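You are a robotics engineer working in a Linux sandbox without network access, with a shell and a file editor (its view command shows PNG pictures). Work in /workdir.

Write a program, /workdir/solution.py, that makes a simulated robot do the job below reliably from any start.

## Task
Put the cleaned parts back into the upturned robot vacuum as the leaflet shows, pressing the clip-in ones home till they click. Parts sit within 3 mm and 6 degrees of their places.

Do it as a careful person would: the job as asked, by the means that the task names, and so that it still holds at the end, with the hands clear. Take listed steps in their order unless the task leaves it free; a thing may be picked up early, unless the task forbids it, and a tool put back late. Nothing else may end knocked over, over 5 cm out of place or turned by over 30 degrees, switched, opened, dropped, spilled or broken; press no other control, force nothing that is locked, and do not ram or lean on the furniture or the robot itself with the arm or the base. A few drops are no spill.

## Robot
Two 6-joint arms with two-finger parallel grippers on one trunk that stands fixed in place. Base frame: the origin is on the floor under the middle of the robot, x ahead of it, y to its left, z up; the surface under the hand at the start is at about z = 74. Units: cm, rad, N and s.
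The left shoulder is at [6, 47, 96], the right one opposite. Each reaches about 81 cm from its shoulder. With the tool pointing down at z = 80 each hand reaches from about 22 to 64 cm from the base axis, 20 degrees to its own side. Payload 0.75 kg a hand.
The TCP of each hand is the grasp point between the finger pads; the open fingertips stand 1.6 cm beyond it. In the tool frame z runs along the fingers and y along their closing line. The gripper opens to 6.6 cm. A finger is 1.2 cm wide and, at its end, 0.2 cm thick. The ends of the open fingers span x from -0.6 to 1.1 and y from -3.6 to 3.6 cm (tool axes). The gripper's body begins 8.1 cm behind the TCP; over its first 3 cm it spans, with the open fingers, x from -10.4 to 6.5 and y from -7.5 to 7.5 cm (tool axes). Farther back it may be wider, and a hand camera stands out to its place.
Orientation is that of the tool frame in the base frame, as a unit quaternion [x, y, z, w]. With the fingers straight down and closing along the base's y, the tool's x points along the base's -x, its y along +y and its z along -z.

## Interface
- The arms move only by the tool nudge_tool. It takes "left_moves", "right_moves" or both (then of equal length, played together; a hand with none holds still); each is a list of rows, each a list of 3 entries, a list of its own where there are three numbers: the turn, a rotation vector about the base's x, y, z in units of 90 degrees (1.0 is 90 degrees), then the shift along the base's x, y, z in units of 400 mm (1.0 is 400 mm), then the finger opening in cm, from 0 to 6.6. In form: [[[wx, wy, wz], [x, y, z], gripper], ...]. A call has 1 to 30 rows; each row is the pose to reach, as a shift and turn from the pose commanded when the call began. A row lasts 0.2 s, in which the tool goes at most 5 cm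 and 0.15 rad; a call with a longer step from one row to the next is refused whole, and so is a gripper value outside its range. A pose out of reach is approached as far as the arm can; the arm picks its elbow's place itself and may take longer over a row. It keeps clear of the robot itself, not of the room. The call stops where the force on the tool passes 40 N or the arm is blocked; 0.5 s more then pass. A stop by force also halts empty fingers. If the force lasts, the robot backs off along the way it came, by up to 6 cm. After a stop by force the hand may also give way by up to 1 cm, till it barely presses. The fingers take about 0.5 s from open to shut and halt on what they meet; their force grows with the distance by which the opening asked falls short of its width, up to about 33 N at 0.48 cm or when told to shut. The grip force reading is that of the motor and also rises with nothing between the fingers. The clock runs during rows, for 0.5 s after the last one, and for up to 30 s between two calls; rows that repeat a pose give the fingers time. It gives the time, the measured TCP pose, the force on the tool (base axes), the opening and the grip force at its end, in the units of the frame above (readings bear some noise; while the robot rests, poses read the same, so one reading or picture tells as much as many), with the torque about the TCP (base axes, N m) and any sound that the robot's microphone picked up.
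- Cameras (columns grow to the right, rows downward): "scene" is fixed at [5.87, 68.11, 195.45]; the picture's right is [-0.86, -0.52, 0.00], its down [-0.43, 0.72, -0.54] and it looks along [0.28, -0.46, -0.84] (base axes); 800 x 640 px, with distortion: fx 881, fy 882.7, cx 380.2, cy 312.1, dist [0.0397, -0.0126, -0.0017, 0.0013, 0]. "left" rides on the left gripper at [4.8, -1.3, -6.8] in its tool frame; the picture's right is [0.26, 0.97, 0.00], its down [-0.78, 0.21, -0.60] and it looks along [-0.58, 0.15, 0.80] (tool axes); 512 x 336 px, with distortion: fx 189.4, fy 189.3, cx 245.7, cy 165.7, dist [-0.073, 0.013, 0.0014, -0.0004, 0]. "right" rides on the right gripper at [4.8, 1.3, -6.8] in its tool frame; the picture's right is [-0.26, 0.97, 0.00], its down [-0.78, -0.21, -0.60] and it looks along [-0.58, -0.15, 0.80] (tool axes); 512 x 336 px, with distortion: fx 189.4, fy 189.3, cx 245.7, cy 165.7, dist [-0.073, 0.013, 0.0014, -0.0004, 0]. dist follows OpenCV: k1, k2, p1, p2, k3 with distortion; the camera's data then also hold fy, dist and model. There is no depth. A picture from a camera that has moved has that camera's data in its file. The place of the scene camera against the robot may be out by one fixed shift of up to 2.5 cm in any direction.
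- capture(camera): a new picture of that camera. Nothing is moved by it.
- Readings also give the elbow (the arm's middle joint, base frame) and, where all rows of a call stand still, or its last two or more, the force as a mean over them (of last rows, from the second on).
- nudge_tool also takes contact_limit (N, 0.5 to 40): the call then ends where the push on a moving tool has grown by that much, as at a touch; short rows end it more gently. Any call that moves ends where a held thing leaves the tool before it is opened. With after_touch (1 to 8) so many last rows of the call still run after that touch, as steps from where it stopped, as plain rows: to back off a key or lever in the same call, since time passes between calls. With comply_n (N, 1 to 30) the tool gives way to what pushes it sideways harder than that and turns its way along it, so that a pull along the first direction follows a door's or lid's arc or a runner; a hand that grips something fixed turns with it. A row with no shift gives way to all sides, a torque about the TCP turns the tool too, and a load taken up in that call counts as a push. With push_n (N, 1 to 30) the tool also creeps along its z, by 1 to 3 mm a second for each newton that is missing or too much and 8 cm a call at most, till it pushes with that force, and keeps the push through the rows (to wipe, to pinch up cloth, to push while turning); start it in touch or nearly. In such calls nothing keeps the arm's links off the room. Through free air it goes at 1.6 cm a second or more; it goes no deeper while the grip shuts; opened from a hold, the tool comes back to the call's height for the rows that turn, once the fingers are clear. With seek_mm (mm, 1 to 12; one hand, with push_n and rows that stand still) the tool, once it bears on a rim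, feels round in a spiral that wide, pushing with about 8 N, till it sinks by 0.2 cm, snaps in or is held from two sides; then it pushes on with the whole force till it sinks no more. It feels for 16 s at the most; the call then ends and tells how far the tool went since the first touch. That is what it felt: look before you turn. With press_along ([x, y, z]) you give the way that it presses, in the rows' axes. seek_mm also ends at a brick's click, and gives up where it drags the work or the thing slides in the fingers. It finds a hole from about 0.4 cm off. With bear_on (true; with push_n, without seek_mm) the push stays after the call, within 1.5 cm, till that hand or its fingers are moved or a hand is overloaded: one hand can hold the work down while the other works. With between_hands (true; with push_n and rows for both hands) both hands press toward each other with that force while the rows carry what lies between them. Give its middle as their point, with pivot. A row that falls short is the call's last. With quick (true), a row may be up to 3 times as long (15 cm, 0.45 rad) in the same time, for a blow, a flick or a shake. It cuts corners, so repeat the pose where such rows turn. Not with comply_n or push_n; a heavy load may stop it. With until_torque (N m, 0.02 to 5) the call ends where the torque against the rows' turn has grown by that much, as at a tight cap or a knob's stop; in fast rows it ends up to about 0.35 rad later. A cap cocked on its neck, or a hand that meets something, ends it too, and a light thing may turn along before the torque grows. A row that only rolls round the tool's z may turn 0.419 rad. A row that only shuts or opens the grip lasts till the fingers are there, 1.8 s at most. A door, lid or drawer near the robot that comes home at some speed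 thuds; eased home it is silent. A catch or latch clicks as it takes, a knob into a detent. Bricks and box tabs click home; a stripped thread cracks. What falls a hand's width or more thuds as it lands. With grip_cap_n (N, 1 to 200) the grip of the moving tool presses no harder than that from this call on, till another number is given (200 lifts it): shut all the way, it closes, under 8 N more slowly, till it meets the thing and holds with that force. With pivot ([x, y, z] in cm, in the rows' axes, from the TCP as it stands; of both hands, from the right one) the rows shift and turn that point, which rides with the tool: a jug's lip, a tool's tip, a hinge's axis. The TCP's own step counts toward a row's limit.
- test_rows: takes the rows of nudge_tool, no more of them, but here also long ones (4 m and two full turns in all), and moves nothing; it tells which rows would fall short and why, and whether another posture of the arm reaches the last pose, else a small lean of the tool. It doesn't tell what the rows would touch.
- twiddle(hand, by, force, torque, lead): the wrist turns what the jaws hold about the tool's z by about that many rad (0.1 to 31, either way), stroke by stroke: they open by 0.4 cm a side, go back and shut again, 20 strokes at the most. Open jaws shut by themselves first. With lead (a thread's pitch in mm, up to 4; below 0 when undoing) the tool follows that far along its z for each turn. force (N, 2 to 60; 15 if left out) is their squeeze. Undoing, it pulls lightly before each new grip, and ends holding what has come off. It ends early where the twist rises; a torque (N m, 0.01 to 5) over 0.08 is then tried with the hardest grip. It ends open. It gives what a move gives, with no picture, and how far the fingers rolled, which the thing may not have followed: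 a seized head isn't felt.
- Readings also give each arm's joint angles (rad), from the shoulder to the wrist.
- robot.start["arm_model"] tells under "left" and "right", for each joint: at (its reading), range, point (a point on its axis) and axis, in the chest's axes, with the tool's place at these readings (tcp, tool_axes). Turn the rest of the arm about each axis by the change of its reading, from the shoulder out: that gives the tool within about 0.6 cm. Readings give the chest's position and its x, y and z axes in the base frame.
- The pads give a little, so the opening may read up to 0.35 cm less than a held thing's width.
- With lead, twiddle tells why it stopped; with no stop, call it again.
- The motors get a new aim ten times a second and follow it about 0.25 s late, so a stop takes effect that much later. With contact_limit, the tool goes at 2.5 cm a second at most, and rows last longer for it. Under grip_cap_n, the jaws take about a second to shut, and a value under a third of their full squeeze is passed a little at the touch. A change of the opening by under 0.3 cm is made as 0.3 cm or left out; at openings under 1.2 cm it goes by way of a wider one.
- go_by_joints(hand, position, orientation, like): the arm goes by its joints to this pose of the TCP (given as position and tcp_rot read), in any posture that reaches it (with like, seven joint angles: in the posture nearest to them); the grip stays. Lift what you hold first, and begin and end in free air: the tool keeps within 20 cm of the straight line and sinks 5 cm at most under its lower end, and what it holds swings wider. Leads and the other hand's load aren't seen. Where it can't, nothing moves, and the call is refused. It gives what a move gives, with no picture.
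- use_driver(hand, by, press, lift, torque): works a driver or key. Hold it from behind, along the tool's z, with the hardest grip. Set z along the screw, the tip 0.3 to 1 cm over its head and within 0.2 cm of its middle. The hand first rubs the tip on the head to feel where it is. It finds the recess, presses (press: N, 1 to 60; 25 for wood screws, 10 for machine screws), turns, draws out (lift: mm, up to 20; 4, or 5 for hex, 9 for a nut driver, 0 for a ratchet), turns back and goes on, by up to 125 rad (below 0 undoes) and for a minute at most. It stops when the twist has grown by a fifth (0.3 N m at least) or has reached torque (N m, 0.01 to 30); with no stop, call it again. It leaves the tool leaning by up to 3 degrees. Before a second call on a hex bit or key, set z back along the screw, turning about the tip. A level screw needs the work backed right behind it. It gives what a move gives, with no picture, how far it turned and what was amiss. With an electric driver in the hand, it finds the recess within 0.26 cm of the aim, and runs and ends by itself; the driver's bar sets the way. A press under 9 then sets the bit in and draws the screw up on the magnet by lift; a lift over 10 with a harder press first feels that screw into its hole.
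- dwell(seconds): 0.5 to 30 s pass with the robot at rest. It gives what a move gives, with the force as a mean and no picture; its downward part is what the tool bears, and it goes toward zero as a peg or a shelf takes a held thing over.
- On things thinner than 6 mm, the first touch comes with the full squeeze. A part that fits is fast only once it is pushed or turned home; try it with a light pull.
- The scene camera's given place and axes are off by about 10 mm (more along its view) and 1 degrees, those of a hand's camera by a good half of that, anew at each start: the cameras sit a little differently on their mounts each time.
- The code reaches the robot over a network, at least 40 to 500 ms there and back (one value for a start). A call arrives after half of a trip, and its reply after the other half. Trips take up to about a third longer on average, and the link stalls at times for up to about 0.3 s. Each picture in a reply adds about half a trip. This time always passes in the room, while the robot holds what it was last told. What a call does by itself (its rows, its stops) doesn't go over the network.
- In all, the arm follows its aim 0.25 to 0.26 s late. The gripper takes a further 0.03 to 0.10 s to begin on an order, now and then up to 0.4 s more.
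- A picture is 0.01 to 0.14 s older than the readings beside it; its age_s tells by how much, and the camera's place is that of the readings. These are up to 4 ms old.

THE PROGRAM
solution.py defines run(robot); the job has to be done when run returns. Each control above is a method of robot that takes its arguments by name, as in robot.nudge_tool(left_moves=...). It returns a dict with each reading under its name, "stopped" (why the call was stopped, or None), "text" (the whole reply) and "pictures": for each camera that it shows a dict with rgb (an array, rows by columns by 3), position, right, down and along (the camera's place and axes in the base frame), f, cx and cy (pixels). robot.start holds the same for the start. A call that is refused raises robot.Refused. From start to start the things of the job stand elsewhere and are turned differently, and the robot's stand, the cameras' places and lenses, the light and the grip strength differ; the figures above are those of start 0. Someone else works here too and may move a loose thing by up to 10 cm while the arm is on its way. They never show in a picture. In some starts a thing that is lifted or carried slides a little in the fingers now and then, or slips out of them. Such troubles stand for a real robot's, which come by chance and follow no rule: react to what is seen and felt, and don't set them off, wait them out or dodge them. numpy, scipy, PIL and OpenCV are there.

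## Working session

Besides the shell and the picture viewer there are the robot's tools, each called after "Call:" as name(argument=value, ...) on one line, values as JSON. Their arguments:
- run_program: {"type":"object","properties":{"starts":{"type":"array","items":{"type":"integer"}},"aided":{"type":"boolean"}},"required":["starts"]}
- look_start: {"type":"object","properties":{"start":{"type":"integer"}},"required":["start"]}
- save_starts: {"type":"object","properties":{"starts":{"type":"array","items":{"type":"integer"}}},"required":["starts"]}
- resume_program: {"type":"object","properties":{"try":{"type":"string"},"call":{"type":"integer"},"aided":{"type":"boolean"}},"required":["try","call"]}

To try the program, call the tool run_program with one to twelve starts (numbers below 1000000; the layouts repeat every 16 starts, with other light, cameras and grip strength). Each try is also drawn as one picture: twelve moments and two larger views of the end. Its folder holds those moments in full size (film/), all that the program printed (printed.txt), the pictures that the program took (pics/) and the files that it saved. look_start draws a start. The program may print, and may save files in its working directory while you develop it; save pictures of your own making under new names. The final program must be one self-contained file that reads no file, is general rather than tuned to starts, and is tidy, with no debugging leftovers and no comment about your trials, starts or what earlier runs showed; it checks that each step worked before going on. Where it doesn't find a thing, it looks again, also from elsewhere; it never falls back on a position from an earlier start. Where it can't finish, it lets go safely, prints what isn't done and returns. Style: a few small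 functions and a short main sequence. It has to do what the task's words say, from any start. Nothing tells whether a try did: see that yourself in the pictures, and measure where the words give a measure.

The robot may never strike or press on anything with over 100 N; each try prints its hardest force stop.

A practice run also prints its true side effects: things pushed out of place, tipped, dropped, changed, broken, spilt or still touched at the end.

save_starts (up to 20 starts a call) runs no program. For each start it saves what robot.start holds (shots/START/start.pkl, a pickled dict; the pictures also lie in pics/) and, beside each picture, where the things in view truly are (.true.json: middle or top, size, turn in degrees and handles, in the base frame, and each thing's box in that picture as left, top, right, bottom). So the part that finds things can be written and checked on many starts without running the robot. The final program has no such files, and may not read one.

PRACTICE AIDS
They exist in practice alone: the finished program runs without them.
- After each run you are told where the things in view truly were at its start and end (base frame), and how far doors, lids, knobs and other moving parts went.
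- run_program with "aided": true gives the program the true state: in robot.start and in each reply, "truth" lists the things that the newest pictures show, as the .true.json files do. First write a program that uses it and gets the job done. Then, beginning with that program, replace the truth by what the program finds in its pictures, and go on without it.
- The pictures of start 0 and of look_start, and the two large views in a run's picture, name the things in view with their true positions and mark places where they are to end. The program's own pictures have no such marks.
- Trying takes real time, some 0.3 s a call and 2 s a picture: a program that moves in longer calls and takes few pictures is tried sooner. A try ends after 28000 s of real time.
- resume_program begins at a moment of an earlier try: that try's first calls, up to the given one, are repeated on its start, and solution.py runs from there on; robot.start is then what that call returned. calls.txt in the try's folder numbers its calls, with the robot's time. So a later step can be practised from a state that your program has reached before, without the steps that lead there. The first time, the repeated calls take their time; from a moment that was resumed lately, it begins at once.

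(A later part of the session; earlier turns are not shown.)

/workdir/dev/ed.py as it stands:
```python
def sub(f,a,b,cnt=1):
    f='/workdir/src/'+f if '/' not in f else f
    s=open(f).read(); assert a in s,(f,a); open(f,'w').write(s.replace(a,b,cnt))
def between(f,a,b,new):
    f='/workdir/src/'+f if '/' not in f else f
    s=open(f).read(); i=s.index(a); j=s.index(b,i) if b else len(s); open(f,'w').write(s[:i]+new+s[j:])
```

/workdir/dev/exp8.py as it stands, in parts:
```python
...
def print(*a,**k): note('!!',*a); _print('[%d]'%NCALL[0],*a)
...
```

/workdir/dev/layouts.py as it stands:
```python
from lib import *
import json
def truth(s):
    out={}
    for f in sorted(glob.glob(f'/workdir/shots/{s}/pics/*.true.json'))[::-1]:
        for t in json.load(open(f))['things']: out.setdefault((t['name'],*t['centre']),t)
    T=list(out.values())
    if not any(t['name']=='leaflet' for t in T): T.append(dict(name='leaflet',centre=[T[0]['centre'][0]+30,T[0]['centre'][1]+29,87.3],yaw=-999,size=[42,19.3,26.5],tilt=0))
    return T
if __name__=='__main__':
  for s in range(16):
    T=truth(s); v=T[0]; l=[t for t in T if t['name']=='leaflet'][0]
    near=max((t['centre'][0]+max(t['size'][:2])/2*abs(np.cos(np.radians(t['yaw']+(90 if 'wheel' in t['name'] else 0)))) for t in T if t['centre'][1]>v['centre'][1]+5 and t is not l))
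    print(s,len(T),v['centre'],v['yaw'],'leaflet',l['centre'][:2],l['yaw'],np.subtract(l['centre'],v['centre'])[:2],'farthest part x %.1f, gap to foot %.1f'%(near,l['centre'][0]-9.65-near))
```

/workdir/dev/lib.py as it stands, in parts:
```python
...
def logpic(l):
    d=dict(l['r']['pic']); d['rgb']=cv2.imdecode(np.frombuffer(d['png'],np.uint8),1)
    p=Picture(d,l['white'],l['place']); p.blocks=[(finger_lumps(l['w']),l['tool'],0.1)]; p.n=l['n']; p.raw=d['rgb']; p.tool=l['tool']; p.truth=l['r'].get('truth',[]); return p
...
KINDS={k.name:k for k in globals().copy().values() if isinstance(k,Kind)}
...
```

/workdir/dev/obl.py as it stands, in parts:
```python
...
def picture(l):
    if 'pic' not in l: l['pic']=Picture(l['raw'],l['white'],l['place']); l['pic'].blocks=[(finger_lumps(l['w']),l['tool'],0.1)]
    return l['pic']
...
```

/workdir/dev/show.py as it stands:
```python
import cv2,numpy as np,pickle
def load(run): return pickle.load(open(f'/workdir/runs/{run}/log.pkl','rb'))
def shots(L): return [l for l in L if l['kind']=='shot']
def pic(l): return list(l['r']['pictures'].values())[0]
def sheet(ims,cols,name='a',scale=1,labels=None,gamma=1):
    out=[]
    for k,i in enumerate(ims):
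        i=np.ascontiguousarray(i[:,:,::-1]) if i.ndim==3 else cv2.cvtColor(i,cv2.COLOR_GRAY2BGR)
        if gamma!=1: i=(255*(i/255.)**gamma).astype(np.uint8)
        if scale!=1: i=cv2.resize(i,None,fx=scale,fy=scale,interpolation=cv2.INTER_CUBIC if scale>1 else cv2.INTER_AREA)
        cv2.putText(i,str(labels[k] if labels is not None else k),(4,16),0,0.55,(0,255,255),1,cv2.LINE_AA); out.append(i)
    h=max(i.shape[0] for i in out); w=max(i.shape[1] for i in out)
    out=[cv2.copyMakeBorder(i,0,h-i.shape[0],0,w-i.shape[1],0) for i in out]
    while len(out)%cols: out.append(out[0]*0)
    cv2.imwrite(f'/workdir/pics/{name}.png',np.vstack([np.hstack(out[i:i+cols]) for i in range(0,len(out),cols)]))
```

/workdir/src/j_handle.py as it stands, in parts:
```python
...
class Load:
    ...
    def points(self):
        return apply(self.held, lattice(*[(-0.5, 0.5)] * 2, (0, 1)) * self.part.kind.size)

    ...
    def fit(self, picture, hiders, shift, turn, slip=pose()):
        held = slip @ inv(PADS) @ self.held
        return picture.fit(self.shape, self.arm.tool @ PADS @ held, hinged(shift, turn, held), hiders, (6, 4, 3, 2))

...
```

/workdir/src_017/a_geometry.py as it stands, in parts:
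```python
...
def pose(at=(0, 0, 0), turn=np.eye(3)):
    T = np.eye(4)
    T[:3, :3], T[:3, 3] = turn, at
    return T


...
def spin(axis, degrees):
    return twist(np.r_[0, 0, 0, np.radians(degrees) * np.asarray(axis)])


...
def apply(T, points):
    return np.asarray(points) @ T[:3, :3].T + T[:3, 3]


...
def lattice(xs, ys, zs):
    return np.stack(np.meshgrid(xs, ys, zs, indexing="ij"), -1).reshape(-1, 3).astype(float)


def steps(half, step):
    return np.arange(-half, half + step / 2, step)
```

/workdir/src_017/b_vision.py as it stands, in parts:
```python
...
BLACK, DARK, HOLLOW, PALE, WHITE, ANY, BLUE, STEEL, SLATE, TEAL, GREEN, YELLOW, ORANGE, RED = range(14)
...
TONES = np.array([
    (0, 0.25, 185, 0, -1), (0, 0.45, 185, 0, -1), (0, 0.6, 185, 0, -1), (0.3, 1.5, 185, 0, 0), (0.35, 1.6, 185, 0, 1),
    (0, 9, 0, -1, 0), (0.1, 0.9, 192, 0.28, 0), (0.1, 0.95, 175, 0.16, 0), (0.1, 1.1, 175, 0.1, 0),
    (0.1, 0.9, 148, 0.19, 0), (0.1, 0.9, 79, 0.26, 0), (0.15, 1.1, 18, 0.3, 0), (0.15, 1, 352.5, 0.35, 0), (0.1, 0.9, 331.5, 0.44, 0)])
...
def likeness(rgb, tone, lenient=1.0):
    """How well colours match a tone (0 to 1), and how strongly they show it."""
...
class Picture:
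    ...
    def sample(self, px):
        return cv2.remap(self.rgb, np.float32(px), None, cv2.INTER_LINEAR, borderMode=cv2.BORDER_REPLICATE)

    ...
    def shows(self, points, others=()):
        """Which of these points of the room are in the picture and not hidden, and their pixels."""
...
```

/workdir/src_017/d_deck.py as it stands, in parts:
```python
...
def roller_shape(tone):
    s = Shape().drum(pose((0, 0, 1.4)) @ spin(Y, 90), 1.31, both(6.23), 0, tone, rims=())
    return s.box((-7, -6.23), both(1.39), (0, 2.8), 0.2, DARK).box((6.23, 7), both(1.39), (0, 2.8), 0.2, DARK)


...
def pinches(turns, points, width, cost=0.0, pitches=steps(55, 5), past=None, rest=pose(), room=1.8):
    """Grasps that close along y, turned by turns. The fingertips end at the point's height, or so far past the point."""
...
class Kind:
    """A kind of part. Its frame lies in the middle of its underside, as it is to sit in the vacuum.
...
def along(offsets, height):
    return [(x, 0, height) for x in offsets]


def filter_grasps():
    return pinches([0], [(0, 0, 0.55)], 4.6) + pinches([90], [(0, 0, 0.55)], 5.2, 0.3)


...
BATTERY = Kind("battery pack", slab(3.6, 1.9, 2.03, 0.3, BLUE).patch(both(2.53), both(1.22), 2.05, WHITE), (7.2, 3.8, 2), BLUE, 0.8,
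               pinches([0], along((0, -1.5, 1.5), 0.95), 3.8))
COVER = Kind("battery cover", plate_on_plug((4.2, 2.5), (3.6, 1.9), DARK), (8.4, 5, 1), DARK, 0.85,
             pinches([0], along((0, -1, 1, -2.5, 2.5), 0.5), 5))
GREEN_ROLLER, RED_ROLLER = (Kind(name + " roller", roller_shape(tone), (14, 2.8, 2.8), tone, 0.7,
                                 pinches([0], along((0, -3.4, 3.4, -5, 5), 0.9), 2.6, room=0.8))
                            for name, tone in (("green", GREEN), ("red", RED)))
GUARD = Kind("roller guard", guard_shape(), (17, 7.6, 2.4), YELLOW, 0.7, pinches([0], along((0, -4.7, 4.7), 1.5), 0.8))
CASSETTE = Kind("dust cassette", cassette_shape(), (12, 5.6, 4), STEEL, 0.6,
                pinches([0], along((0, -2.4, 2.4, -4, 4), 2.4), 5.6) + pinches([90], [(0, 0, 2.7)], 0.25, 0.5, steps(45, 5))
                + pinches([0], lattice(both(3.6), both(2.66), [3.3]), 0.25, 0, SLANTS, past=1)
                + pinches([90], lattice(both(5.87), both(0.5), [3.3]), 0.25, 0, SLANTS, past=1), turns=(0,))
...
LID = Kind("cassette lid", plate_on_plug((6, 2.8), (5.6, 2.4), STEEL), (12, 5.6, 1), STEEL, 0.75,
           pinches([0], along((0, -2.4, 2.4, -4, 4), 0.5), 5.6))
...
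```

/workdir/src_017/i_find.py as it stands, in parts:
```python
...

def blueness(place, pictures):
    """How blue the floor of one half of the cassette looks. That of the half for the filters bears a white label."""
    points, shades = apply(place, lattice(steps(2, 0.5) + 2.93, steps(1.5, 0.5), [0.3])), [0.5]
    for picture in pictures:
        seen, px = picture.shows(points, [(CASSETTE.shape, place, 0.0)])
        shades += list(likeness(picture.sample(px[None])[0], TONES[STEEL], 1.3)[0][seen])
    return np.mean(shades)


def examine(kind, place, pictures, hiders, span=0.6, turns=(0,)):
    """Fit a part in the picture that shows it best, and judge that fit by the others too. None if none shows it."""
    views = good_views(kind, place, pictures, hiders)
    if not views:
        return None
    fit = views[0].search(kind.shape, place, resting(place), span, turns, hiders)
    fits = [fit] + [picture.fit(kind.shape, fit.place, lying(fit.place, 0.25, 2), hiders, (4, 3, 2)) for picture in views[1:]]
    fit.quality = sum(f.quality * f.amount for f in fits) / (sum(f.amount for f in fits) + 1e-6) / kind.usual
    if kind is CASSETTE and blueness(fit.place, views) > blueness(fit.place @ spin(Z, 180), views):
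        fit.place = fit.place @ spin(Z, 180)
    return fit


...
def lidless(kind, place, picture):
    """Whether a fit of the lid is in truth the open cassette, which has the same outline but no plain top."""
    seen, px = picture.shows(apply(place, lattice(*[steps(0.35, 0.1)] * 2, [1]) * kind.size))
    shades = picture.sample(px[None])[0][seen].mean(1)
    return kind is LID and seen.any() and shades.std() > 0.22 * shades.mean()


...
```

```bash
cd /workdir; grep -E "roller|drag" runs/017_start24/trace.txt | cut -c1-220 | head -30; cat dev/feas.py; cd dev; cat > /tmp/rt.py <<'E'
import pickle,glob,numpy as np
for f in sorted(glob.glob('/workdir/runs/01[5-7]_*/log.pkl')):
    L=pickle.load(open(f,'rb')); first=last=None
    for l in L:
        T=[(t['centre'],t['yaw'],t['tilt']) for t in l['r'].get('truth',[]) if t['name']=='brush roller']
        if len(T)==2: first=first or T; last=T
    print(f.split('/')[-2],first,last)
E
python3 /tmp/rt.py
```

```text
[216] choose_route n0 NONE green roller at [ 67.49 -25.82 74.04]
[231] drag n15 green roller by [-6.58 -2.39 0. ] TRUE deck xy [20.5 26.3] foot -7.0 yaw -176 tilt 90 vac [37.8, -6.6] -88.0
[234] choose_route n0 NONE green roller at [ 65.12 -25.96 74.12]
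[251] drag n17 green roller by [-3.5 -6.06 0. ] TRUE deck xy [21.4 24.9] foot -7.0 yaw -172 tilt 180 vac [37.8, -6.6] -88.0
[253] choose_route n0 NONE green roller at [ 63.77 -27.02 74.07]
[267] drag n14 green roller by [-3.76 -1.37 0. ] TRUE deck xy [21.8 22.6] foot -7.0 yaw -170 tilt 90 vac [37.8, -6.6] -88.0
[270] choose_route n0 green roller right w2.6 tilt -5/-5 turn 180 from [ 62. -27.] to [40. -6.]
[338] choose_route n0 red roller right w2.6 tilt 5/5 turn 180 from [ 32. -26.] to [37. -7.]
[396] choose_route n0 roller guard right w0.8 tilt 15/15 turn 0 from [ 29. -39.] to [39. -7.]
from layouts import *
def world(s,rng=None):
    T=truth(s); v=T[0]; deck=pose(v['centre'][:2]+[81.])@spin(Z,v['yaw']); b=Bench([FakeArm('left'),FakeArm('right')],deck); n=0
    for a in b.arms.values(): a.parked=False
    for t in T:
        if t['name'] not in('leaflet','robot vacuum'):
            k=KN.get(t['name'])
            if k is None: k=(GREEN_ROLLER,RED_ROLLER)[n]; n+=1
            next(p for p in b.parts if p.kind is k and p.place is None).place=pose(t['centre'][:2]+[74.])@spin(Z,t['yaw'])@(ON_SIDE if t['tilt']>45 else pose())
    b.mark_bounds()
    return b
def tilt(T): return int(round(np.degrees(np.arccos(-T[2,2]))*(1 if T[2,0]>0 else -1)))
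def short(k): return k.name.split()[0][:4]+k.name.split()[1][:1]
def route_for(b,step,part):
    goals=[raised(b.seat(step)@spin(Z,t),step.release) for t in step.kind.turns]; obs=b.obstacles(part)
    r=plan_route(step.kind,part.place,goals,resting_spots(b,part),obs)
    return r,goals
if __name__=='__main__':
  for s in map(int,sys.argv[1:]) if sys.argv[1:] else range(16):
    b=world(s); out=[]; t0=time.time()
    for step in STEPS:
        part=next(p for p in b.parts if p.kind is step.kind and not p.seated); k=step.kind
        if k is CASSETTE: out.append('(%.1f)'%max(reach_costs(st.kind, goals_of(b, st, b.seat(step) @ st.seat)).min() for st in STEPS if st.within))
        if k is CASSETTE and far_off(b):
            d=pose(3.2*unit((SHOULDER['right']-b.deck[:3,3])*[1,1,0]))@turned(b.deck,-8); out.append('PULL')
            for p in b.parts:
                if p.seated: p.place=d@inv(b.deck)@p.place
            b.deck=d
        r,goals=route_for(b,step,part)
        for _ in range(2):
            if not r:
                try: by=choose_drag(b,step,part); touch_pose(b,part.top,part)
                except Trouble as t: out.append(str(t)[:12]); break
                part.place=pose(by)@part.place; out.append('drag%s'%by[:2].round().astype(int)); r,goals=route_for(b,step,part)
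        if not r: out.append('%s:FAIL(%s)'%(short(k),'pick' if not np.isfinite(reach_costs(k,[part.place])).any() else 'goal' if not np.isfinite(reach_costs(k,goals)).any() else 'hit'))
        else:
            txt=[];cur=part.place
            for side,g,to in r: txt.append('%s%d/%d'%(side[0].upper(),tilt(cur@g.tool),tilt(to@g.tool))); cur=to
            gc=strain(r[-1][0],r[-1][2]@r[-1][1].tool)
            if len(r)>1 or gc>2.5: out.append(short(k)+':'+'>'.join(txt)+('[%.0f]'%gc if gc>2.5 else '')+'ROUGH'*r[-1][1].rough)
        part.place,part.seated=b.seat(step),True
        try: sd,T=touch_pose(b,part.top,part)
        except Trouble: out.append(short(k)+':NOTOUCH')
    print(s,b.deck[:2,3].round(0),' '.join(out),'%.0fs'%(time.time()-t0),flush=True)
015_start0 [([31.4, -32.2, 75.4], -92.0, 0), ([37.0, -26.5, 75.4], -90.0, 0)] [([41.1, -2.4, 80.2], 90.0, 0), ([44.5, -2.5, 80.2], -90.0, 0)]
015_start12 [([32.7, -40.5, 75.4], -87.0, 0), ([39.3, -43.3, 75.4], -91.0, 0)] [([47.4, -10.4, 80.2], 90.0, 0), ([50.6, -10.4, 80.2], 90.0, 0)]
015_start15 [([32.8, -23.8, 75.4], -96.0, 0), ([41.0, -24.4, 75.4], -107.0, 0)] [([46.2, -0.5, 80.2], 80.0, 0), ([49.5, -1.1, 80.2], -100.0, 0)]
015_start2 [([33.7, -30.8, 75.4], 111.0, 0), ([26.7, -4.6, 75.4], -90.0, 0)] [([42.2, 0.4, 80.2], -98.0, 0), ([45.4, -0.1, 80.2], -98.0, 0)]
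015_start4 [([31.8, -25.3, 75.4], 85.0, 0), ([43.9, -51.4, 75.4], -175.0, 0)] [([48.4, -9.3, 80.2], -101.0, 0), ([51.6, -10.0, 80.2], 79.0, 0)]
015_start5 [([35.1, -30.5, 75.4], -88.0, 0), ([41.4, -30.4, 75.4], -97.0, 0)] [([44.5, -4.0, 80.2], 86.0, 0), ([47.9, -4.0, 80.2], -94.0, 0)]
015_start9 [([31.4, -26.4, 75.4], -91.0, 0), ([38.5, -32.1, 75.4], -97.0, 0)] [([46.9, -10.2, 80.2], 80.0, 0), ([50.2, -10.7, 80.2], -100.0, 0)]
016_start1 [([28.1, -36.5, 75.4], 105.0, 0), ([34.8, -33.7, 75.4], -86.0, 0)] [([39.7, -10.9, 80.2], -103.0, 0), ([42.8, -11.7, 80.2], 77.0, 0)]
016_start3 [([23.2, -37.3, 75.4], 95.0, 0), ([29.6, -42.2, 75.4], -91.0, 0)] [([37.3, -12.1, 80.2], -86.0, 0), ([40.5, -11.9, 80.2], 94.0, 0)]
016_start4 [([31.8, -25.3, 75.4], 85.0, 0), ([43.9, -51.4, 75.4], -175.0, 0)] [([48.4, -8.9, 80.2], -100.0, 0), ([51.6, -9.6, 80.2], 80.0, 0)]
016_start6 [([23.8, -23.5, 75.4], -99.0, 0), ([31.1, -24.2, 75.4], -96.0, 0)] [([37.9, 3.2, 80.2], -84.0, 90), ([41.0, 3.6, 80.2], 96.0, 0)]
016_start7 [([28.9, -37.0, 75.4], 90.0, 0), ([34.5, -33.5, 75.4], -95.0, 0)] [([46.3, -9.0, 81.5], -82.0, 43), ([49.6, -8.6, 80.2], 98.0, 0)]
016_start8 [([31.9, -26.3, 75.4], 5.0, 0), ([67.1, -25.9, 75.4], 94.0, 0)] [([36.4, -6.8, 80.2], 92.0, 0), ([39.8, -6.6, 80.2], 91.0, 90)]
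017_start10 [([24.2, -50.6, 75.4], 70.0, 0), ([31.2, -47.0, 75.4], -90.0, 0)] [([39.2, -12.0, 80.2], -85.0, 0), ([42.4, -11.7, 80.2], -85.0, 0)]
017_start13 [([43.1, -40.6, 75.4], 87.0, 0), ([32.1, -42.4, 75.4], -81.0, 0)] [([44.8, -10.9, 80.2], -91.0, 0), ([48.0, -10.9, 80.2], 89.0, 0)]
017_start17 [([28.1, -36.5, 75.4], 105.0, 0), ([34.8, -33.7, 75.4], -86.0, 0)] [([44.9, -8.3, 80.2], -88.0, 0), ([48.2, -8.1, 80.2], 92.0, 0)]
017_start23 [([28.9, -37.0, 75.4], 90.0, 0), ([34.5, -33.5, 75.4], -95.0, 0)] [([44.0, -6.5, 81.5], 93.0, 43), ([47.3, -6.2, 80.2], 93.0, 0)]
017_start24 [([31.9, -26.3, 75.4], 5.0, 0), ([67.1, -25.9, 75.4], 94.0, 0)] [([36.6, -6.7, 80.2], 92.0, 0), ([39.9, -6.6, 80.2], 92.0, 90)]
017_start4 [([31.8, -25.3, 75.4], 85.0, 0), ([43.9, -51.4, 75.4], -175.0, 0)] [([48.7, -8.9, 80.2], -100.0, 0), ([52.1, -9.4, 80.2], 80.0, 0)]
```

```bash
cd /workdir/dev; cat > /tmp/score.py <<'E'
from lib import *
D=pickle.load(open('/tmp/flip.pkl','rb'))
def shades(picture,place,points):
    seen,px=picture.shows(apply(place,points.reshape(-1,3)))
    return np.where(seen,picture.sample(px[None])[0].mean(1),np.nan).reshape(points.shape[:-1])
def lettering(place,picture,mode):
    xs={0:np.array([0.35,0.45,0.55,1.55,1.65]),1:np.arange(0.3,1.9,0.1),2:np.array([0.4,0.45,0.5]),3:np.array([.4,.5,1.2,1.6,1.7])}[mode]
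    g=shades(picture,place,lattice(-xs,(-0.55,-0.1,0,0.1,0.55),[2.03]).reshape(len(xs),5,3))
    return 1-g[:,1:4].mean(1)/g[:,::4].mean(1)
def vanes(place,picture,slope,top):
    x,a=np.meshgrid(steps(5.5,0.25),np.radians(steps(top,4)))
    a=a+np.radians(slope)*(np.abs(x)-2.8)
    g=np.log(shades(picture,place,np.stack([x,1.25*np.sin(a),1.4+1.25*np.cos(a)],-1))+0.02)
    d=np.nan_to_num(np.diff(g,axis=0)).clip(-0.15,0.15)
    return d.mean(1).var()
res={}
for d in D:
    p=logpic(d['l']); P=d['place']; F=P@spin(Z,180)
    if d['kind'][0]=='b':
        for m in range(4): res.setdefault(('bat',m),[]).append((d['d'],np.nansum(lettering(P,p,m)-lettering(F,p,m))))
    else:
        for sl in (2,2.5,3):
            for top in (30,45):
                a,b=vanes(P,p,sl,top),vanes(F,p,sl,top); res.setdefault(('rol',sl,top),[]).append((d['d'],np.log((a+1e-9)/(b+1e-9))))
for k,v in res.items():
    v=np.array(v); print(k,' | '.join('%d-%d: n%d wrong %d min %.2f med %.2f'%(a,b,len(x),(x<=0).sum(),x.min(),np.median(x)) for a,b in((0,18),(18,25),(25,40)) for x in [v[(v[:,0]>=a)&(v[:,0]<b),1]]))
E
PYTHONPATH=.:$PYTHONPATH python3 /tmp/score.py
```

```text
('bat', 0) 0-18: n30 wrong 0 min 0.53 med 0.80 | 18-25: n28 wrong 0 min 0.47 med 0.67 | 25-40: n51 wrong 1 min 0.00 med 0.54
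('bat', 1) 0-18: n30 wrong 0 min 0.43 med 0.85 | 18-25: n28 wrong 0 min 0.38 med 0.88 | 25-40: n51 wrong 1 min 0.00 med 0.78
('bat', 2) 0-18: n30 wrong 0 min 0.34 med 0.51 | 18-25: n28 wrong 0 min 0.30 med 0.52 | 25-40: n51 wrong 1 min 0.00 med 0.40
('bat', 3) 0-18: n30 wrong 0 min 0.55 med 0.92 | 18-25: n28 wrong 0 min 0.48 med 0.68 | 25-40: n51 wrong 1 min 0.00 med 0.49
('rol', 2, 30) 0-18: n49 wrong 0 min 1.47 med 2.38 | 18-25: n63 wrong 0 min 0.86 med 2.36 | 25-40: n89 wrong 2 min -0.72 med 1.90
('rol', 2, 45) 0-18: n49 wrong 0 min 1.74 med 2.42 | 18-25: n63 wrong 0 min 1.10 med 2.12 | 25-40: n89 wrong 1 min -0.07 med 1.89
('rol', 2.5, 30) 0-18: n49 wrong 0 min 1.72 med 3.02 | 18-25: n63 wrong 0 min 1.15 med 2.84 | 25-40: n89 wrong 1 min -0.72 med 2.35
('rol', 2.5, 45) 0-18: n49 wrong 0 min 2.13 med 3.07 | 18-25: n63 wrong 0 min 1.36 med 2.64 | 25-40: n89 wrong 1 min -0.03 med 2.27
('rol', 3, 30) 0-18: n49 wrong 0 min 1.89 med 3.61 | 18-25: n63 wrong 0 min 1.40 med 3.24 | 25-40: n89 wrong 1 min -0.76 med 2.75
('rol', 3, 45) 0-18: n49 wrong 0 min 2.49 med 3.48 | 18-25: n63 wrong 0 min 1.52 med 3.06 | 25-40: n89 wrong 0 min 0.06 med 2.60
```

```bash
cd /workdir/dev; cat > /tmp/e.py <<'E'
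from ed import *
between('i_find.py','def blueness(','def examine(','''def shades(picture, place, points):
    """How bright these points of a part look; not a number where the picture doesn't show them."""
    seen, px = picture.shows(apply(place, points))
    return np.where(seen, picture.sample(px[None])[0].mean(1), np.nan)


def floor_label(place, pictures):
    """How little blue the floor looks in the cassette's half for the filters, which bears a white label."""
    points, blue = apply(place, lattice(steps(2, 0.5) + 2.93, steps(1.5, 0.5), [0.3])), [0.5]
    for picture in pictures:
        seen, px = picture.shows(points, [(CASSETTE.shape, place, 0.0)])
        blue += list(likeness(picture.sample(px[None])[0], TONES[STEEL], 1.3)[0][seen])
    return -np.mean(blue)


def lettering(place, pictures):
    """How much ink the battery's label has in the half where its long word should stand."""
    points = lattice(np.arange(-1.8, -0.25, 0.1), (-0.55, -0.1, 0, 0.1, 0.55), [2.03])
    columns = np.vstack([shades(picture, place, points).reshape(-1, 5) for picture in pictures])
    ink = 1 - columns[:, 1:4].mean(1) / columns[:, ::4].mean(1)
    return np.mean([0.2, *ink[np.isfinite(ink)]])


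def vanes(place, pictures):
    """How sharply a roller's vanes show along the V that they should form."""
    x, turn = np.meshgrid(steps(5.5, 0.25), steps(44, 4))
    turn = np.radians(turn + 3.2 * (np.abs(x) - 2.8))
    points = np.stack([x, 1.25 * np.sin(turn), 1.4 + 1.25 * np.cos(turn)], -1).reshape(-1, 3)
    jumps = [np.diff(np.log(0.02 + shades(picture, place, points)).reshape(x.shape), axis=0) for picture in pictures]
    return np.nan_to_num(np.vstack(jumps)).clip(-0.15, 0.15).mean(1).var()


WAY_ROUND = {CASSETTE: floor_label, BATTERY: lettering, GREEN_ROLLER: vanes, RED_ROLLER: vanes}


''')
sub('i_find.py','''    if kind is CASSETTE and blueness(fit.place, views) > blueness(fit.place @ spin(Z, 180), views):
        fit.place = fit.place @ spin(Z, 180)
''','''    if kind in WAY_ROUND:
        fit.place = max(fit.place, fit.place @ spin(Z, 180), key=lambda place: WAY_ROUND[kind](place, views))
''')
sub('i_find.py','''    seen, px = picture.shows(apply(place, lattice(*[steps(0.35, 0.1)] * 2, [1]) * kind.size))
    shades = picture.sample(px[None])[0][seen].mean(1)
    return kind is LID and seen.any() and shades.std() > 0.22 * shades.mean()
''','''    top = shades(picture, place, lattice(*[steps(0.35, 0.1)] * 2, [1]) * kind.size)
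    return kind is LID and np.isfinite(top).any() and np.nanstd(top) > 0.22 * np.nanmean(top)
''')
sub('d_deck.py','''               pinches([0], along((0, -1.5, 1.5), 0.95), 3.8))''','''               pinches([0], along((0, -1.5, 1.5), 0.95), 3.8), turns=(0,))''')
sub('d_deck.py','''GREEN_ROLLER, RED_ROLLER = (Kind(name + " roller", roller_shape(tone), (14, 2.8, 2.8), tone, 0.7,
                                 pinches([0], along((0, -3.4, 3.4, -5, 5), 0.9), 2.6, room=0.8))
''','''GREEN_ROLLER, RED_ROLLER = (Kind(name + " roller", roller_shape(tone), (14, 2.8, 2.8), tone, 0.7, roller_grasps(), turns=(0,))
''')
sub('d_deck.py','''def filter_grasps():''','''def roller_grasps():
    """From above, or leaning about the roller's axis to fetch it from far off."""
    grasps = pinches([0], along((0, -3.4, 3.4, -5, 5), 0.9), 2.6, room=0.8)
    for lean in (-20, 20):
        leaning = pose(1.4 * Z) @ spin(X, lean) @ pose(-1.4 * Z)
        grasps += pinches([0], along((0, -3.4, 3.4), 1.4), 2.6, 1, steps(30, 10), past=0.4, rest=leaning)
    return grasps


def filter_grasps():''')
E
PYTHONPATH=.:$PYTHONPATH python3 /tmp/e.py; cat > /tmp/score2.py <<'E'
from lib import *
D=pickle.load(open('/tmp/flip.pkl','rb')); res={}
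for d in D:
    p=logpic(d['l']); P=d['place']; F=P@spin(Z,180); k=KINDS[d['kind']]; a,b=WAY_ROUND[k](P,[p]),WAY_ROUND[k](F,[p])
    res.setdefault(k.name,[]).append((d['d'],a,b))
for k,v in res.items():
    v=np.array(v); print(k,' | '.join('%d-%d: n%d wrong %d ratio min %.2f med %.2f (%.3f %.3f)'%(a,b,len(x),(x[:,1]<=x[:,2]).sum(),(x[:,1]/x[:,2]).min(),np.median(x[:,1]/x[:,2]),np.median(x[:,1]),np.median(x[:,2])) for a,b in((0,18),(18,25),(25,40)) for x in [v[(v[:,0]>=a)&(v[:,0]<b)]]))
E
PYTHONPATH=.:$PYTHONPATH python3 /tmp/score2.py; (timeout 560 python3 feas.py 0 1 2 3 4 5 6 7 > /tmp/f1.txt & timeout 560 python3 feas.py 8 9 10 11 12 13 14 15 > /tmp/f2.txt; wait); cat /tmp/f1.txt /tmp/f2.txt
```

```text
battery pack 0-18: n30 wrong 0 ratio min 1.12 med 1.25 (0.243 0.200) | 18-25: n28 wrong 0 ratio min 1.10 med 1.26 (0.254 0.206) | 25-40: n51 wrong 0 ratio min 1.12 med 1.25 (0.237 0.184)
green roller 0-18: n22 wrong 0 ratio min 21.30 med 46.00 (0.003 0.000) | 18-25: n31 wrong 0 ratio min 4.57 med 20.42 (0.001 0.000) | 25-40: n45 wrong 0 ratio min 1.11 med 14.59 (0.001 0.000)
red roller 0-18: n27 wrong 0 ratio min 12.50 med 29.70 (0.002 0.000) | 18-25: n32 wrong 0 ratio min 6.62 med 24.85 (0.002 0.000) | 25-40: n44 wrong 0 ratio min 2.56 med 14.52 (0.001 0.000)
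0 [42. -2.] (0.6) dustc:R45/45>R30/30 wheeu:L0/0>R15/15 wheeu:L-35/55>L0/0 12s
1 [46. -8.] (0.5) wheeu:L-35/55>R5/5 wheeu:L35/-55>L15/15 sideb:L45/45[3] 6s
2 [43.  0.] (2.5) PULL dustc:R-15/-15>R-20/-20 pleaf:R0/0>R25/25 wheeu:L0/0>L50/-40>R0/0 wheeu:L50/-40>L0/0 8s
3 [ 41. -12.] (0.0) wheeu:L0/0>L50/-40>R0/0 wheeu:L10/10>L-35/55>R15/15 sideb:L15/15>R10/10 10s
4 [49. -9.] (3.8) PULL dustc:R-45/-45>R30/30 wheeu:L-35/55>R15/15 wheeu:L-35/55>L25/25 sideb:L25/25>L40/40[3] 6s
5 [45. -3.] (1.8) PULL wheeu:L0/0>L50/-40>R20/20 wheeu:L-10/-10>L-35/55>L0/0 7s
6 [39.  3.] (0.4) dustc:R-20/-20>R35/35[3] drag[-7  0] wheeu:L15/15>L50/-40>R0/0 10s
7 [45. -7.] (0.4) wheeu:L5/5>R10/10 wheeu:L-35/55>L10/10 sideb:L-35/-35[3] 5s
8 [38. -7.] drag[-4 -1] (0.0) wheeu:L15/15>L50/-40>R0/0 wheeu:L0/0>L-35/55>L0/0 9s
9 [ 48. -10.] battp:L0/0>L35/35 (2.4) PULL wheeu:L-35/55>R10/10 wheeu:L0/0>L-35/55>L25/25 sideb:L40/40[4] 7s
10 [ 40. -12.] (0.0) wheeu:L40/-50>R0/0 wheeu:L50/-40>R5/5 7s
11 [40. -9.] (0.0) wheeu:L-45/45>R0/0 wheeu:L0/0>L-35/55>L0/0 sideb:L-35/-35[3] 8s
12 [ 48. -10.] (0.7) drag[-9  3] wheeu:L-35/55>R5/5 wheeu:L0/0>L-35/55>L30/30 sideb:L35/35>R25/25 7s
13 [ 46. -11.] battp:L5/5>L35/35 battc:L25/25[3] (0.1) wheeu:L0/0>L-35/55>R0/0 wheeu:L-35/55>L25/25 sideb:L15/15>R-5/-5 7s
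14 [46. -3.] (1.2) dustc:R-15/-15>R35/35 wheeu:L-35/55>R20/20 wheeu:L-35/55>L5/5 8s
15 [47.  0.] (5.6) PULL drag[-10   0] wheeu:L0/0>L-35/55>R0/0 wheeu:L-35/55>L-5/-5 7s
```

```bash
cd /workdir; ls; ls src dev; wc -l src/*.py; cat dev/build.sh; df -h /workdir | tail -1
```

```text
dev
pics
runs
shots
solution.py
src
src_016
src_017
start0
dev:
an1.py
an2.py
att.py
ba.py
base0.py
body.pkl
body1.py
build.sh
calib_logs.py
cas.py
crops.py
deckdet.py
depth.py
det.py
det2.py
e1.py
ed.py
episodes.pkl
episodes.py
exp1.py
exp2.py
exp3.py
exp4.py
exp5.py
exp6.py
exp7.py
exp8.py
exp9.py
feas.py
fing.pkl
fitarm.py
fitfing.py
fitfing2.py
fitfing3.py
fitparts.py
fitvac.py
frames.pkl
helds.py
hooks.py
hts.py
inj.py
lab.py
layouts.py
lib.py
names.py
obl.py
pr.sh
q.py
replay.py
resid.py
show.py
slides.py
sm.sh
st1.py
st2.py
st3.py
stand2.pkl
sv1.py
sv2.py
sv3.py
sv4.py
sv5.py
sv6.py
t1.py
t2.py
t_slip.py
tones.py
trace.py
v0.py
vac.pkl

src:
a_geometry.py
b_vision.py
c_robot_model.py
d_deck.py
f_calibrate.py
g_plan.py
h_arm.py
i_find.py
j_handle.py
k_main.py
   98 src/a_geometry.py
  284 src/b_vision.py
   89 src/c_robot_model.py
  194 src/d_deck.py
  103 src/f_calibrate.py
   97 src/g_plan.py
  218 src/h_arm.py
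  291 src/i_find.py
  257 src/j_handle.py
  180 src/k_main.py
 1811 total
#!/bin/bash
# build.sh [dev tail files...]
cd /workdir; cat src/[a-z]_*.py "$@" > solution.py; python3 -c "import ast;ast.parse(open('solution.py').read())" && wc -l solution.py
/dev/vda        252G  4.9G   77G   7% /
```

```bash
cd /workdir; cat src/d_deck.py; cat dev/feas.py
```

```text
# ---------------------------------------------------------------- the vacuum and its parts

TABLE, DECK_HEIGHT, RADIUS = 74.0, 7.0, 15.5
ON_SIDE = pose((-2.7, 0, 1.6)) @ spin(Y, 90)
BAYS = [(both(6.11), both(2.91, 9.28)), (both(7.11), both(1.49, -1.15)), (both(7.11), both(1.49, 2.11)), (both(3.71), both(2.01, -7.01)),
        *((both(1.71, x), both(4.01, 0.48)) for x in (-11.3, 11.3)), *((both(0.37, x), both(1.21, 0.48)) for x in (-8, 8))]


def deck_shape():
    """The upturned vacuum. Its frame lies on the deck, with y toward the dust cassette's bay."""
    s = Shape(0.4)
    for x, y in BAYS:
        s.patch(x, y, 0, HOLLOW)
    s.ring(pose((0, -12.4, 0)), 1.66, 0, 0, MARK, HOLLOW).ring(pose(), 15.15, 0, 0, MARK, PALE)
    s.patch((7, 10.07), (6.2, 10.1), 0, WHITE)
    for k in (-1, 1):
        s.patch(both(0.79, 12.39 * k), both(0.49, -5.9), 0.05, HOLLOW).patch(both(0.685, 3.6 * k), both(0.99, -12.2), 0.05, ANY)
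        s.drum(pose((9.02 * k, -9.69, 0)), 0.27, (0, 0.88), 0.1, ANY, rims=(1,))
    return s


def slab(x, y, z, radius, tone, kind=SOLID):
    return Shape().box(both(x), both(y), (0, z), radius, tone, kind)


def plate_on_plug(plate, plug, tone):
    return slab(*plug, 0.8, 0.05, tone, ROUND).box(both(plate[0]), both(plate[1]), (0.8, 1), 0.05, tone, ROUND)


def window(shape, x, y, z, kind, tone, face=Z):
    """The four edges round an opening."""
    for (a, b), normal in zip([((x[0], y[0]), (x[1], y[0])), ((x[0], y[1]), (x[1], y[1])),
                               ((x[0], y[0]), (x[0], y[1])), ((x[1], y[0]), (x[1], y[1]))], (Y, -Y, X, -X)):
        shape.line((*a, z), (*b, z), face, normal, 0, kind, tone)
    return shape


def roller_shape(tone):
    s = Shape().drum(pose((0, 0, 1.4)) @ spin(Y, 90), 1.31, both(6.23), 0, tone, rims=())
    return s.box((-7, -6.23), both(1.39), (0, 2.8), 0.2, DARK).box((6.23, 7), both(1.39), (0, 2.8), 0.2, DARK)


def guard_shape():
    s = Shape(0.35).box(both(8.5), both(3.8), (0.78, 1.8), 0.04, YELLOW, ROUND)
    s.lumps.clear()
    window(s, both(6.03), both(3.23), 1.8, ROUND, YELLOW).box(both(6.2), both(0.39), (1.4, 2.4), 0.04, YELLOW, ROUND)
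    for k in (-1, 1):
        s.line((-7.3, 3.23 * k, 0.78), (7.3, 3.23 * k, 0.78), -Z, -k * Y, 0, ROUND, YELLOW)
        s.block(both(8.5), both(0.28, 3.52 * k), (0.78, 1.8), 0.04).block(both(0.6, 7.9 * k), both(3.8), (0.78, 1.8), 0.04)
        s.block(both(1.2, 7.23 * k), both(3.8), (1.55, 1.8), 0.04).box(both(0.27, 8 * k), both(1.1), (0, 0.78), 0.03, DARK, ROUND)
    return s


def cassette_shape():
    s = slab(6, 2.8, 4, 0.04, SLATE)
    s.lumps.clear()
    for k in (-1, 1):
        window(s, both(2.82, 2.93 * k), both(2.53), 4, SOLID, ANY)
        s.block(both(6), both(0.135, 2.665 * k), (0, 4), 0.04).block(both(0.125, 5.875 * k), both(2.8), (0, 4), 0.04)
    return s.block(both(0.11), both(2.8), (0, 4), 0.04).block(both(6), both(2.8), (0, 0.25), 0.04)


def wheel_shape():
    axle = pose((0, 0, 2.8)) @ spin(Y, 90)
    s = slab(1.62, 3.91, 3, 0.22, DARK).drum(axle, 2.6, both(0.95), 0.4, DARK)
    return s.ring(axle, 1.71, 0.95, 0, MARK, WHITE).ring(axle, 1.71, -0.95, 0, MARK, WHITE, -1)


def caster_shape():
    barrel = [(k * x, r * np.cos(a), 2.33 + 0.97 * r * np.sin(a)) for x, r in ((0.44, 1.11), (0.91, 0.66)) for k in (-1, 1)
              for a in np.linspace(0, np.pi, 7)]
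    return Shape(0.12).drum(pose(), 1.55, (0, 2.33), 0.05, PALE).facets(np.array(barrel), DARK)


def brush_shape():
    s = Shape(0.15).drum(pose(), 1.09, (0, 1.65), 0.08, ORANGE)
    for k in (-1, 1):
        s.drum(pose((0, 0, 1)) @ spin(Y, 90 * k), 0.24, (1, 2.2), 0.05, ORANGE, rims=(1,))
        a, b, c, d = [(k * x, y, 1.12) for x, y in ((2.2, -0.08), (4.6, -0.45), (4.6, 0.45), (2.2, 0.08))]
        s.line(a, b, Z, -Y, 0, MARK, DARK).line(b, c, Z, k * X, 0, MARK, DARK).line(c, d, Z, Y, 0, MARK, DARK)
        s.block(both(1.2, 3.4 * k), both(0.3), (1, 1.1), 0.03)
    return s


class Grasp:
    """The tool's pose in a part's frame, the part's width there, and how much worse than the best grasp it is.

    A rough grasp is good for turning a part over, but not for putting it in."""

    def __init__(self, tool, width, cost, rough, room):
        self.tool, self.width, self.cost, self.rough = tool, width, cost, rough
        self.opening, self.release = min(WIDE, width + 1.8), min(WIDE, width + room)


def pinches(turns, points, width, cost=0.0, pitches=steps(55, 5), past=None, rest=pose(), room=1.8):
    """Grasps that close along y, turned by turns. The fingertips end at the point's height, or so far past the point."""
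    grasps = []
    for turn, point, pitch in [(t + flip, p, a) for t in turns for flip in (0, 180) for p in points for a in pitches]:
        raised = 0.49 * abs(np.sin(np.radians(pitch))) if past is None else 0
        tool = pose(np.add(point, raised * Z)) @ spin(Z, turn) @ spin(Y, pitch) @ DOWN @ pose((-0.33, 0, (past or 0) - TIP))
        grasps.append(Grasp(inv(rest) @ tool, width, cost + 0.3 * np.hypot(*point[:2]), past is not None, room))
    return grasps


class Kind:
    """A kind of part. Its frame lies in the middle of its underside, as it is to sit in the vacuum.

    usual is the share of its edges that a picture shows as a rule, and blob the patch of it that has its tone."""

    def __init__(self, name, shape, size, tone, usual, grasps, turns=(0, 180), rests=(pose(),), blob=None):
        self.name, self.shape, self.size, self.tone, self.usual = name, shape, np.array(size), tone, usual
        self.grasps, self.turns, self.rests, self.blob = grasps, turns, rests, blob
        self.corners = lattice(*[both(half) for half in (self.size[:2] if blob is None else np.array(blob)) / 2], (0, size[2]))
        for grasp in grasps:    # the camera ought to see the near end of a part in the hand
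            grasp.cost += np.clip(1.5 * (apply(inv(grasp.tool), self.corners)[:, 0].max() - 4.3), 0, 4)

    def doubt(self, rest):
        """The turns that a part may have against its footprint."""
        if self.blob is not None:
            return range(0, 180, 12)
        sides = np.abs(rest[:2, :3]) @ self.size
        return [a + b for a in (-8, 0, 8) for b in range(0, 180 if rest[2, 2] > 0.5 else 360, 90 if np.ptp(sides) < 2.5 else 180)]


def along(offsets, height):
    return [(x, 0, height) for x in offsets]


def roller_grasps():
    """From above, or leaning about the roller's axis to fetch it from far off."""
    grasps = pinches([0], along((0, -3.4, 3.4, -5, 5), 0.9), 2.6, room=0.8)
    for lean in (-20, 20):
        leaning = pose(1.4 * Z) @ spin(X, lean) @ pose(-1.4 * Z)
        grasps += pinches([0], along((0, -3.4, 3.4), 1.4), 2.6, 1, steps(30, 10), past=0.4, rest=leaning)
    return grasps


def filter_grasps():
    return pinches([0], [(0, 0, 0.55)], 4.6) + pinches([90], [(0, 0, 0.55)], 5.2, 0.3)


SLANTS = (-55, -50, -45, 45, 50, 55)
DECK = deck_shape()
CASING = Shape().drum(pose(), RADIUS, (-DECK_HEIGHT, -0.03), 0, ANY)
BATTERY = Kind("battery pack", slab(3.6, 1.9, 2.03, 0.3, BLUE).patch(both(2.53), both(1.22), 2.05, WHITE), (7.2, 3.8, 2), BLUE, 0.8,
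               pinches([0], along((0, -1.5, 1.5), 0.95), 3.8), turns=(0,))
COVER = Kind("battery cover", plate_on_plug((4.2, 2.5), (3.6, 1.9), DARK), (8.4, 5, 1), DARK, 0.85,
             pinches([0], along((0, -1, 1, -2.5, 2.5), 0.5), 5))
GREEN_ROLLER, RED_ROLLER = (Kind(name + " roller", roller_shape(tone), (14, 2.8, 2.8), tone, 0.7, roller_grasps(), turns=(0,))
                            for name, tone in (("green", GREEN), ("red", RED)))
GUARD = Kind("roller guard", guard_shape(), (17, 7.6, 2.4), YELLOW, 0.7, pinches([0], along((0, -4.7, 4.7), 1.5), 0.8))
CASSETTE = Kind("dust cassette", cassette_shape(), (12, 5.6, 4), STEEL, 0.6,
                pinches([0], along((0, -2.4, 2.4, -4, 4), 2.4), 5.6) + pinches([90], [(0, 0, 2.7)], 0.25, 0.5, steps(45, 5))
                + pinches([0], lattice(both(3.6), both(2.66), [3.3]), 0.25, 0, SLANTS, past=1)
                + pinches([90], lattice(both(5.87), both(0.5), [3.3]), 0.25, 0, SLANTS, past=1), turns=(0,))
FOAM = Kind("foam filter", slab(2.6, 2.3, 1.3, 0.08, DARK), (5.2, 4.6, 1.3), DARK, 0.85, filter_grasps())
PLEATED = Kind("pleated filter", window(slab(2.6, 2.3, 1.4, 0.05, TEAL), both(2.31), both(2), 1.4, MARK, TEAL), (5.2, 4.6, 1.4), TEAL, 0.65,
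               filter_grasps())
LID = Kind("cassette lid", plate_on_plug((6, 2.8), (5.6, 2.4), STEEL), (12, 5.6, 1), STEEL, 0.75,
           pinches([0], along((0, -2.4, 2.4, -4, 4), 0.5), 5.6))
BRUSH = Kind("side brush", brush_shape(), (9.2, 2.2, 1.7), ORANGE, 0.75, pinches([0, -25, 25], [(0, 0, 0.5)], 2.2), blob=(2.2, 2.2))
CASTER = Kind("swivel caster", caster_shape(), (3.1, 3.1, 3.4), DARK, 0.68, pinches(range(0, 180, 30), [(0, 0, 1.2)], 3.1), blob=(2, 2))
WHEEL = Kind("wheel unit", wheel_shape(), (3.2, 7.8, 5.4), DARK, 0.8,
             pinches([90], [(0, 0, 3.4)], 1.9) + pinches([0], [(0, 0, 3.88)], 5, 0.5, steps(70, 5), past=0.4)
             + pinches([90], [(0, 0, 1.1)], 5.3, rest=ON_SIDE), rests=(pose(), ON_SIDE))


class Step:
    """One of the leaflet's steps: the part, and where its underside is to sit on the deck (or in another part).

    It meets the rim of its bay so far above that seat, and is let go so far above it. Walls hide what lies in the bay."""

    def __init__(self, kind, seat, rim, release, bay=None, clips=True, within=None):
        self.kind, self.seat, self.rim, self.release, self.clips, self.within = kind, pose(seat), rim, release, clips, within
        self.walls = Shape()
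        for k in (-1, 1) if bay else ():
            self.walls.block(both(5, k * (bay[0] + 5)), both(15), (-3, rim - 0.03))
            self.walls.block(both(15), both(5, k * (bay[1] + 5)), (-3, rim - 0.03))


STEPS = [Step(BATTERY, (0, -7.01, -2.8), 2.8, 2.0, (3.71, 2.01), clips=False),
         Step(COVER, (0, -7.01, -0.6), 0.6, 0.25, (3.71, 2.01)),
         Step(GREEN_ROLLER, (0, 2.11, -2.2), 2.2, 1.45, (7.11, 1.49), clips=False),
         Step(RED_ROLLER, (0, -1.15, -2.2), 2.2, 1.45, (7.11, 1.49), clips=False),
         Step(GUARD, (0, 0.48, -0.8), 0.8, 0.2, (8.37, 1.21)),
         Step(CASSETTE, (0, 9.28, -3.5), 3.5, 1.3, (6.11, 2.91)),
         Step(FOAM, (2.93, 0, 0.25), 3.75, 3.33, clips=False, within=CASSETTE),
         Step(PLEATED, (2.93, 0, 1.55), 2.45, 2.03, clips=False, within=CASSETTE),
         Step(LID, (0, 0, 3.3), 0.7, 0.35, within=CASSETTE),
         Step(CASTER, (0, -12.4, -1.5), 1.5, 0.45, (1.66, 1.66)),
         *(Step(WHEEL, (x, 0.48, -3), 3, 0.3, (1.71, 4.01)) for x in (11.3, -11.3)),
         *(Step(BRUSH, (x, -9.69, 0), 0.88, 0.25) for x in (9.02, -9.02))]
from layouts import *
def world(s,rng=None):
    T=truth(s); v=T[0]; deck=pose(v['centre'][:2]+[81.])@spin(Z,v['yaw']); b=Bench([FakeArm('left'),FakeArm('right')],deck); n=0
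    for a in b.arms.values(): a.parked=False
    for t in T:
        if t['name'] not in('leaflet','robot vacuum'):
            k=KN.get(t['name'])
            if k is None: k=(GREEN_ROLLER,RED_ROLLER)[n]; n+=1
            next(p for p in b.parts if p.kind is k and p.place is None).place=pose(t['centre'][:2]+[74.])@spin(Z,t['yaw'])@(ON_SIDE if t['tilt']>45 else pose())
    b.mark_bounds()
    return b
def tilt(T): return int(round(np.degrees(np.arccos(-T[2,2]))*(1 if T[2,0]>0 else -1)))
def short(k): return k.name.split()[0][:4]+k.name.split()[1][:1]
def route_for(b,step,part):
    goals=[raised(b.seat(step)@spin(Z,t),step.release) for t in step.kind.turns]; obs=b.obstacles(part)
    r=plan_route(step.kind,part.place,goals,resting_spots(b,part),obs)
    return r,goals
if __name__=='__main__':
  for s in map(int,sys.argv[1:]) if sys.argv[1:] else range(16):
    b=world(s); out=[]; t0=time.time()
    for step in STEPS:
        part=next(p for p in b.parts if p.kind is step.kind and not p.seated); k=step.kind
        if k is CASSETTE: out.append('(%.1f)'%max(reach_costs(st.kind, goals_of(b, st, b.seat(step) @ st.seat)).min() for st in STEPS if st.within))
        if k is CASSETTE and far_off(b):
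            d=pose(3.2*unit((SHOULDER['right']-b.deck[:3,3])*[1,1,0]))@turned(b.deck,-8); out.append('PULL')
            for p in b.parts:
                if p.seated: p.place=d@inv(b.deck)@p.place
            b.deck=d
        r,goals=route_for(b,step,part)
        for _ in range(2):
            if not r:
                try: by=choose_drag(b,step,part); touch_pose(b,part.top,part)
                except Trouble as t: out.append(str(t)[:12]); break
                part.place=pose(by)@part.place; out.append('drag%s'%by[:2].round().astype(int)); r,goals=route_for(b,step,part)
        if not r: out.append('%s:FAIL(%s)'%(short(k),'pick' if not np.isfinite(reach_costs(k,[part.place])).any() else 'goal' if not np.isfinite(reach_costs(k,goals)).any() else 'hit'))
        else:
            txt=[];cur=part.place
            for side,g,to in r: txt.append('%s%d/%d'%(side[0].upper(),tilt(cur@g.tool),tilt(to@g.tool))); cur=to
            gc=strain(r[-1][0],r[-1][2]@r[-1][1].tool)
            if len(r)>1 or gc>2.5: out.append(short(k)+':'+'>'.join(txt)+('[%.0f]'%gc if gc>2.5 else '')+'ROUGH'*r[-1][1].rough)
        part.place,part.seated=b.seat(step),True
        try: sd,T=touch_pose(b,part.top,part)
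        except Trouble: out.append(short(k)+':NOTOUCH')
    print(s,b.deck[:2,3].round(0),' '.join(out),'%.0fs'%(time.time()-t0),flush=True)
```

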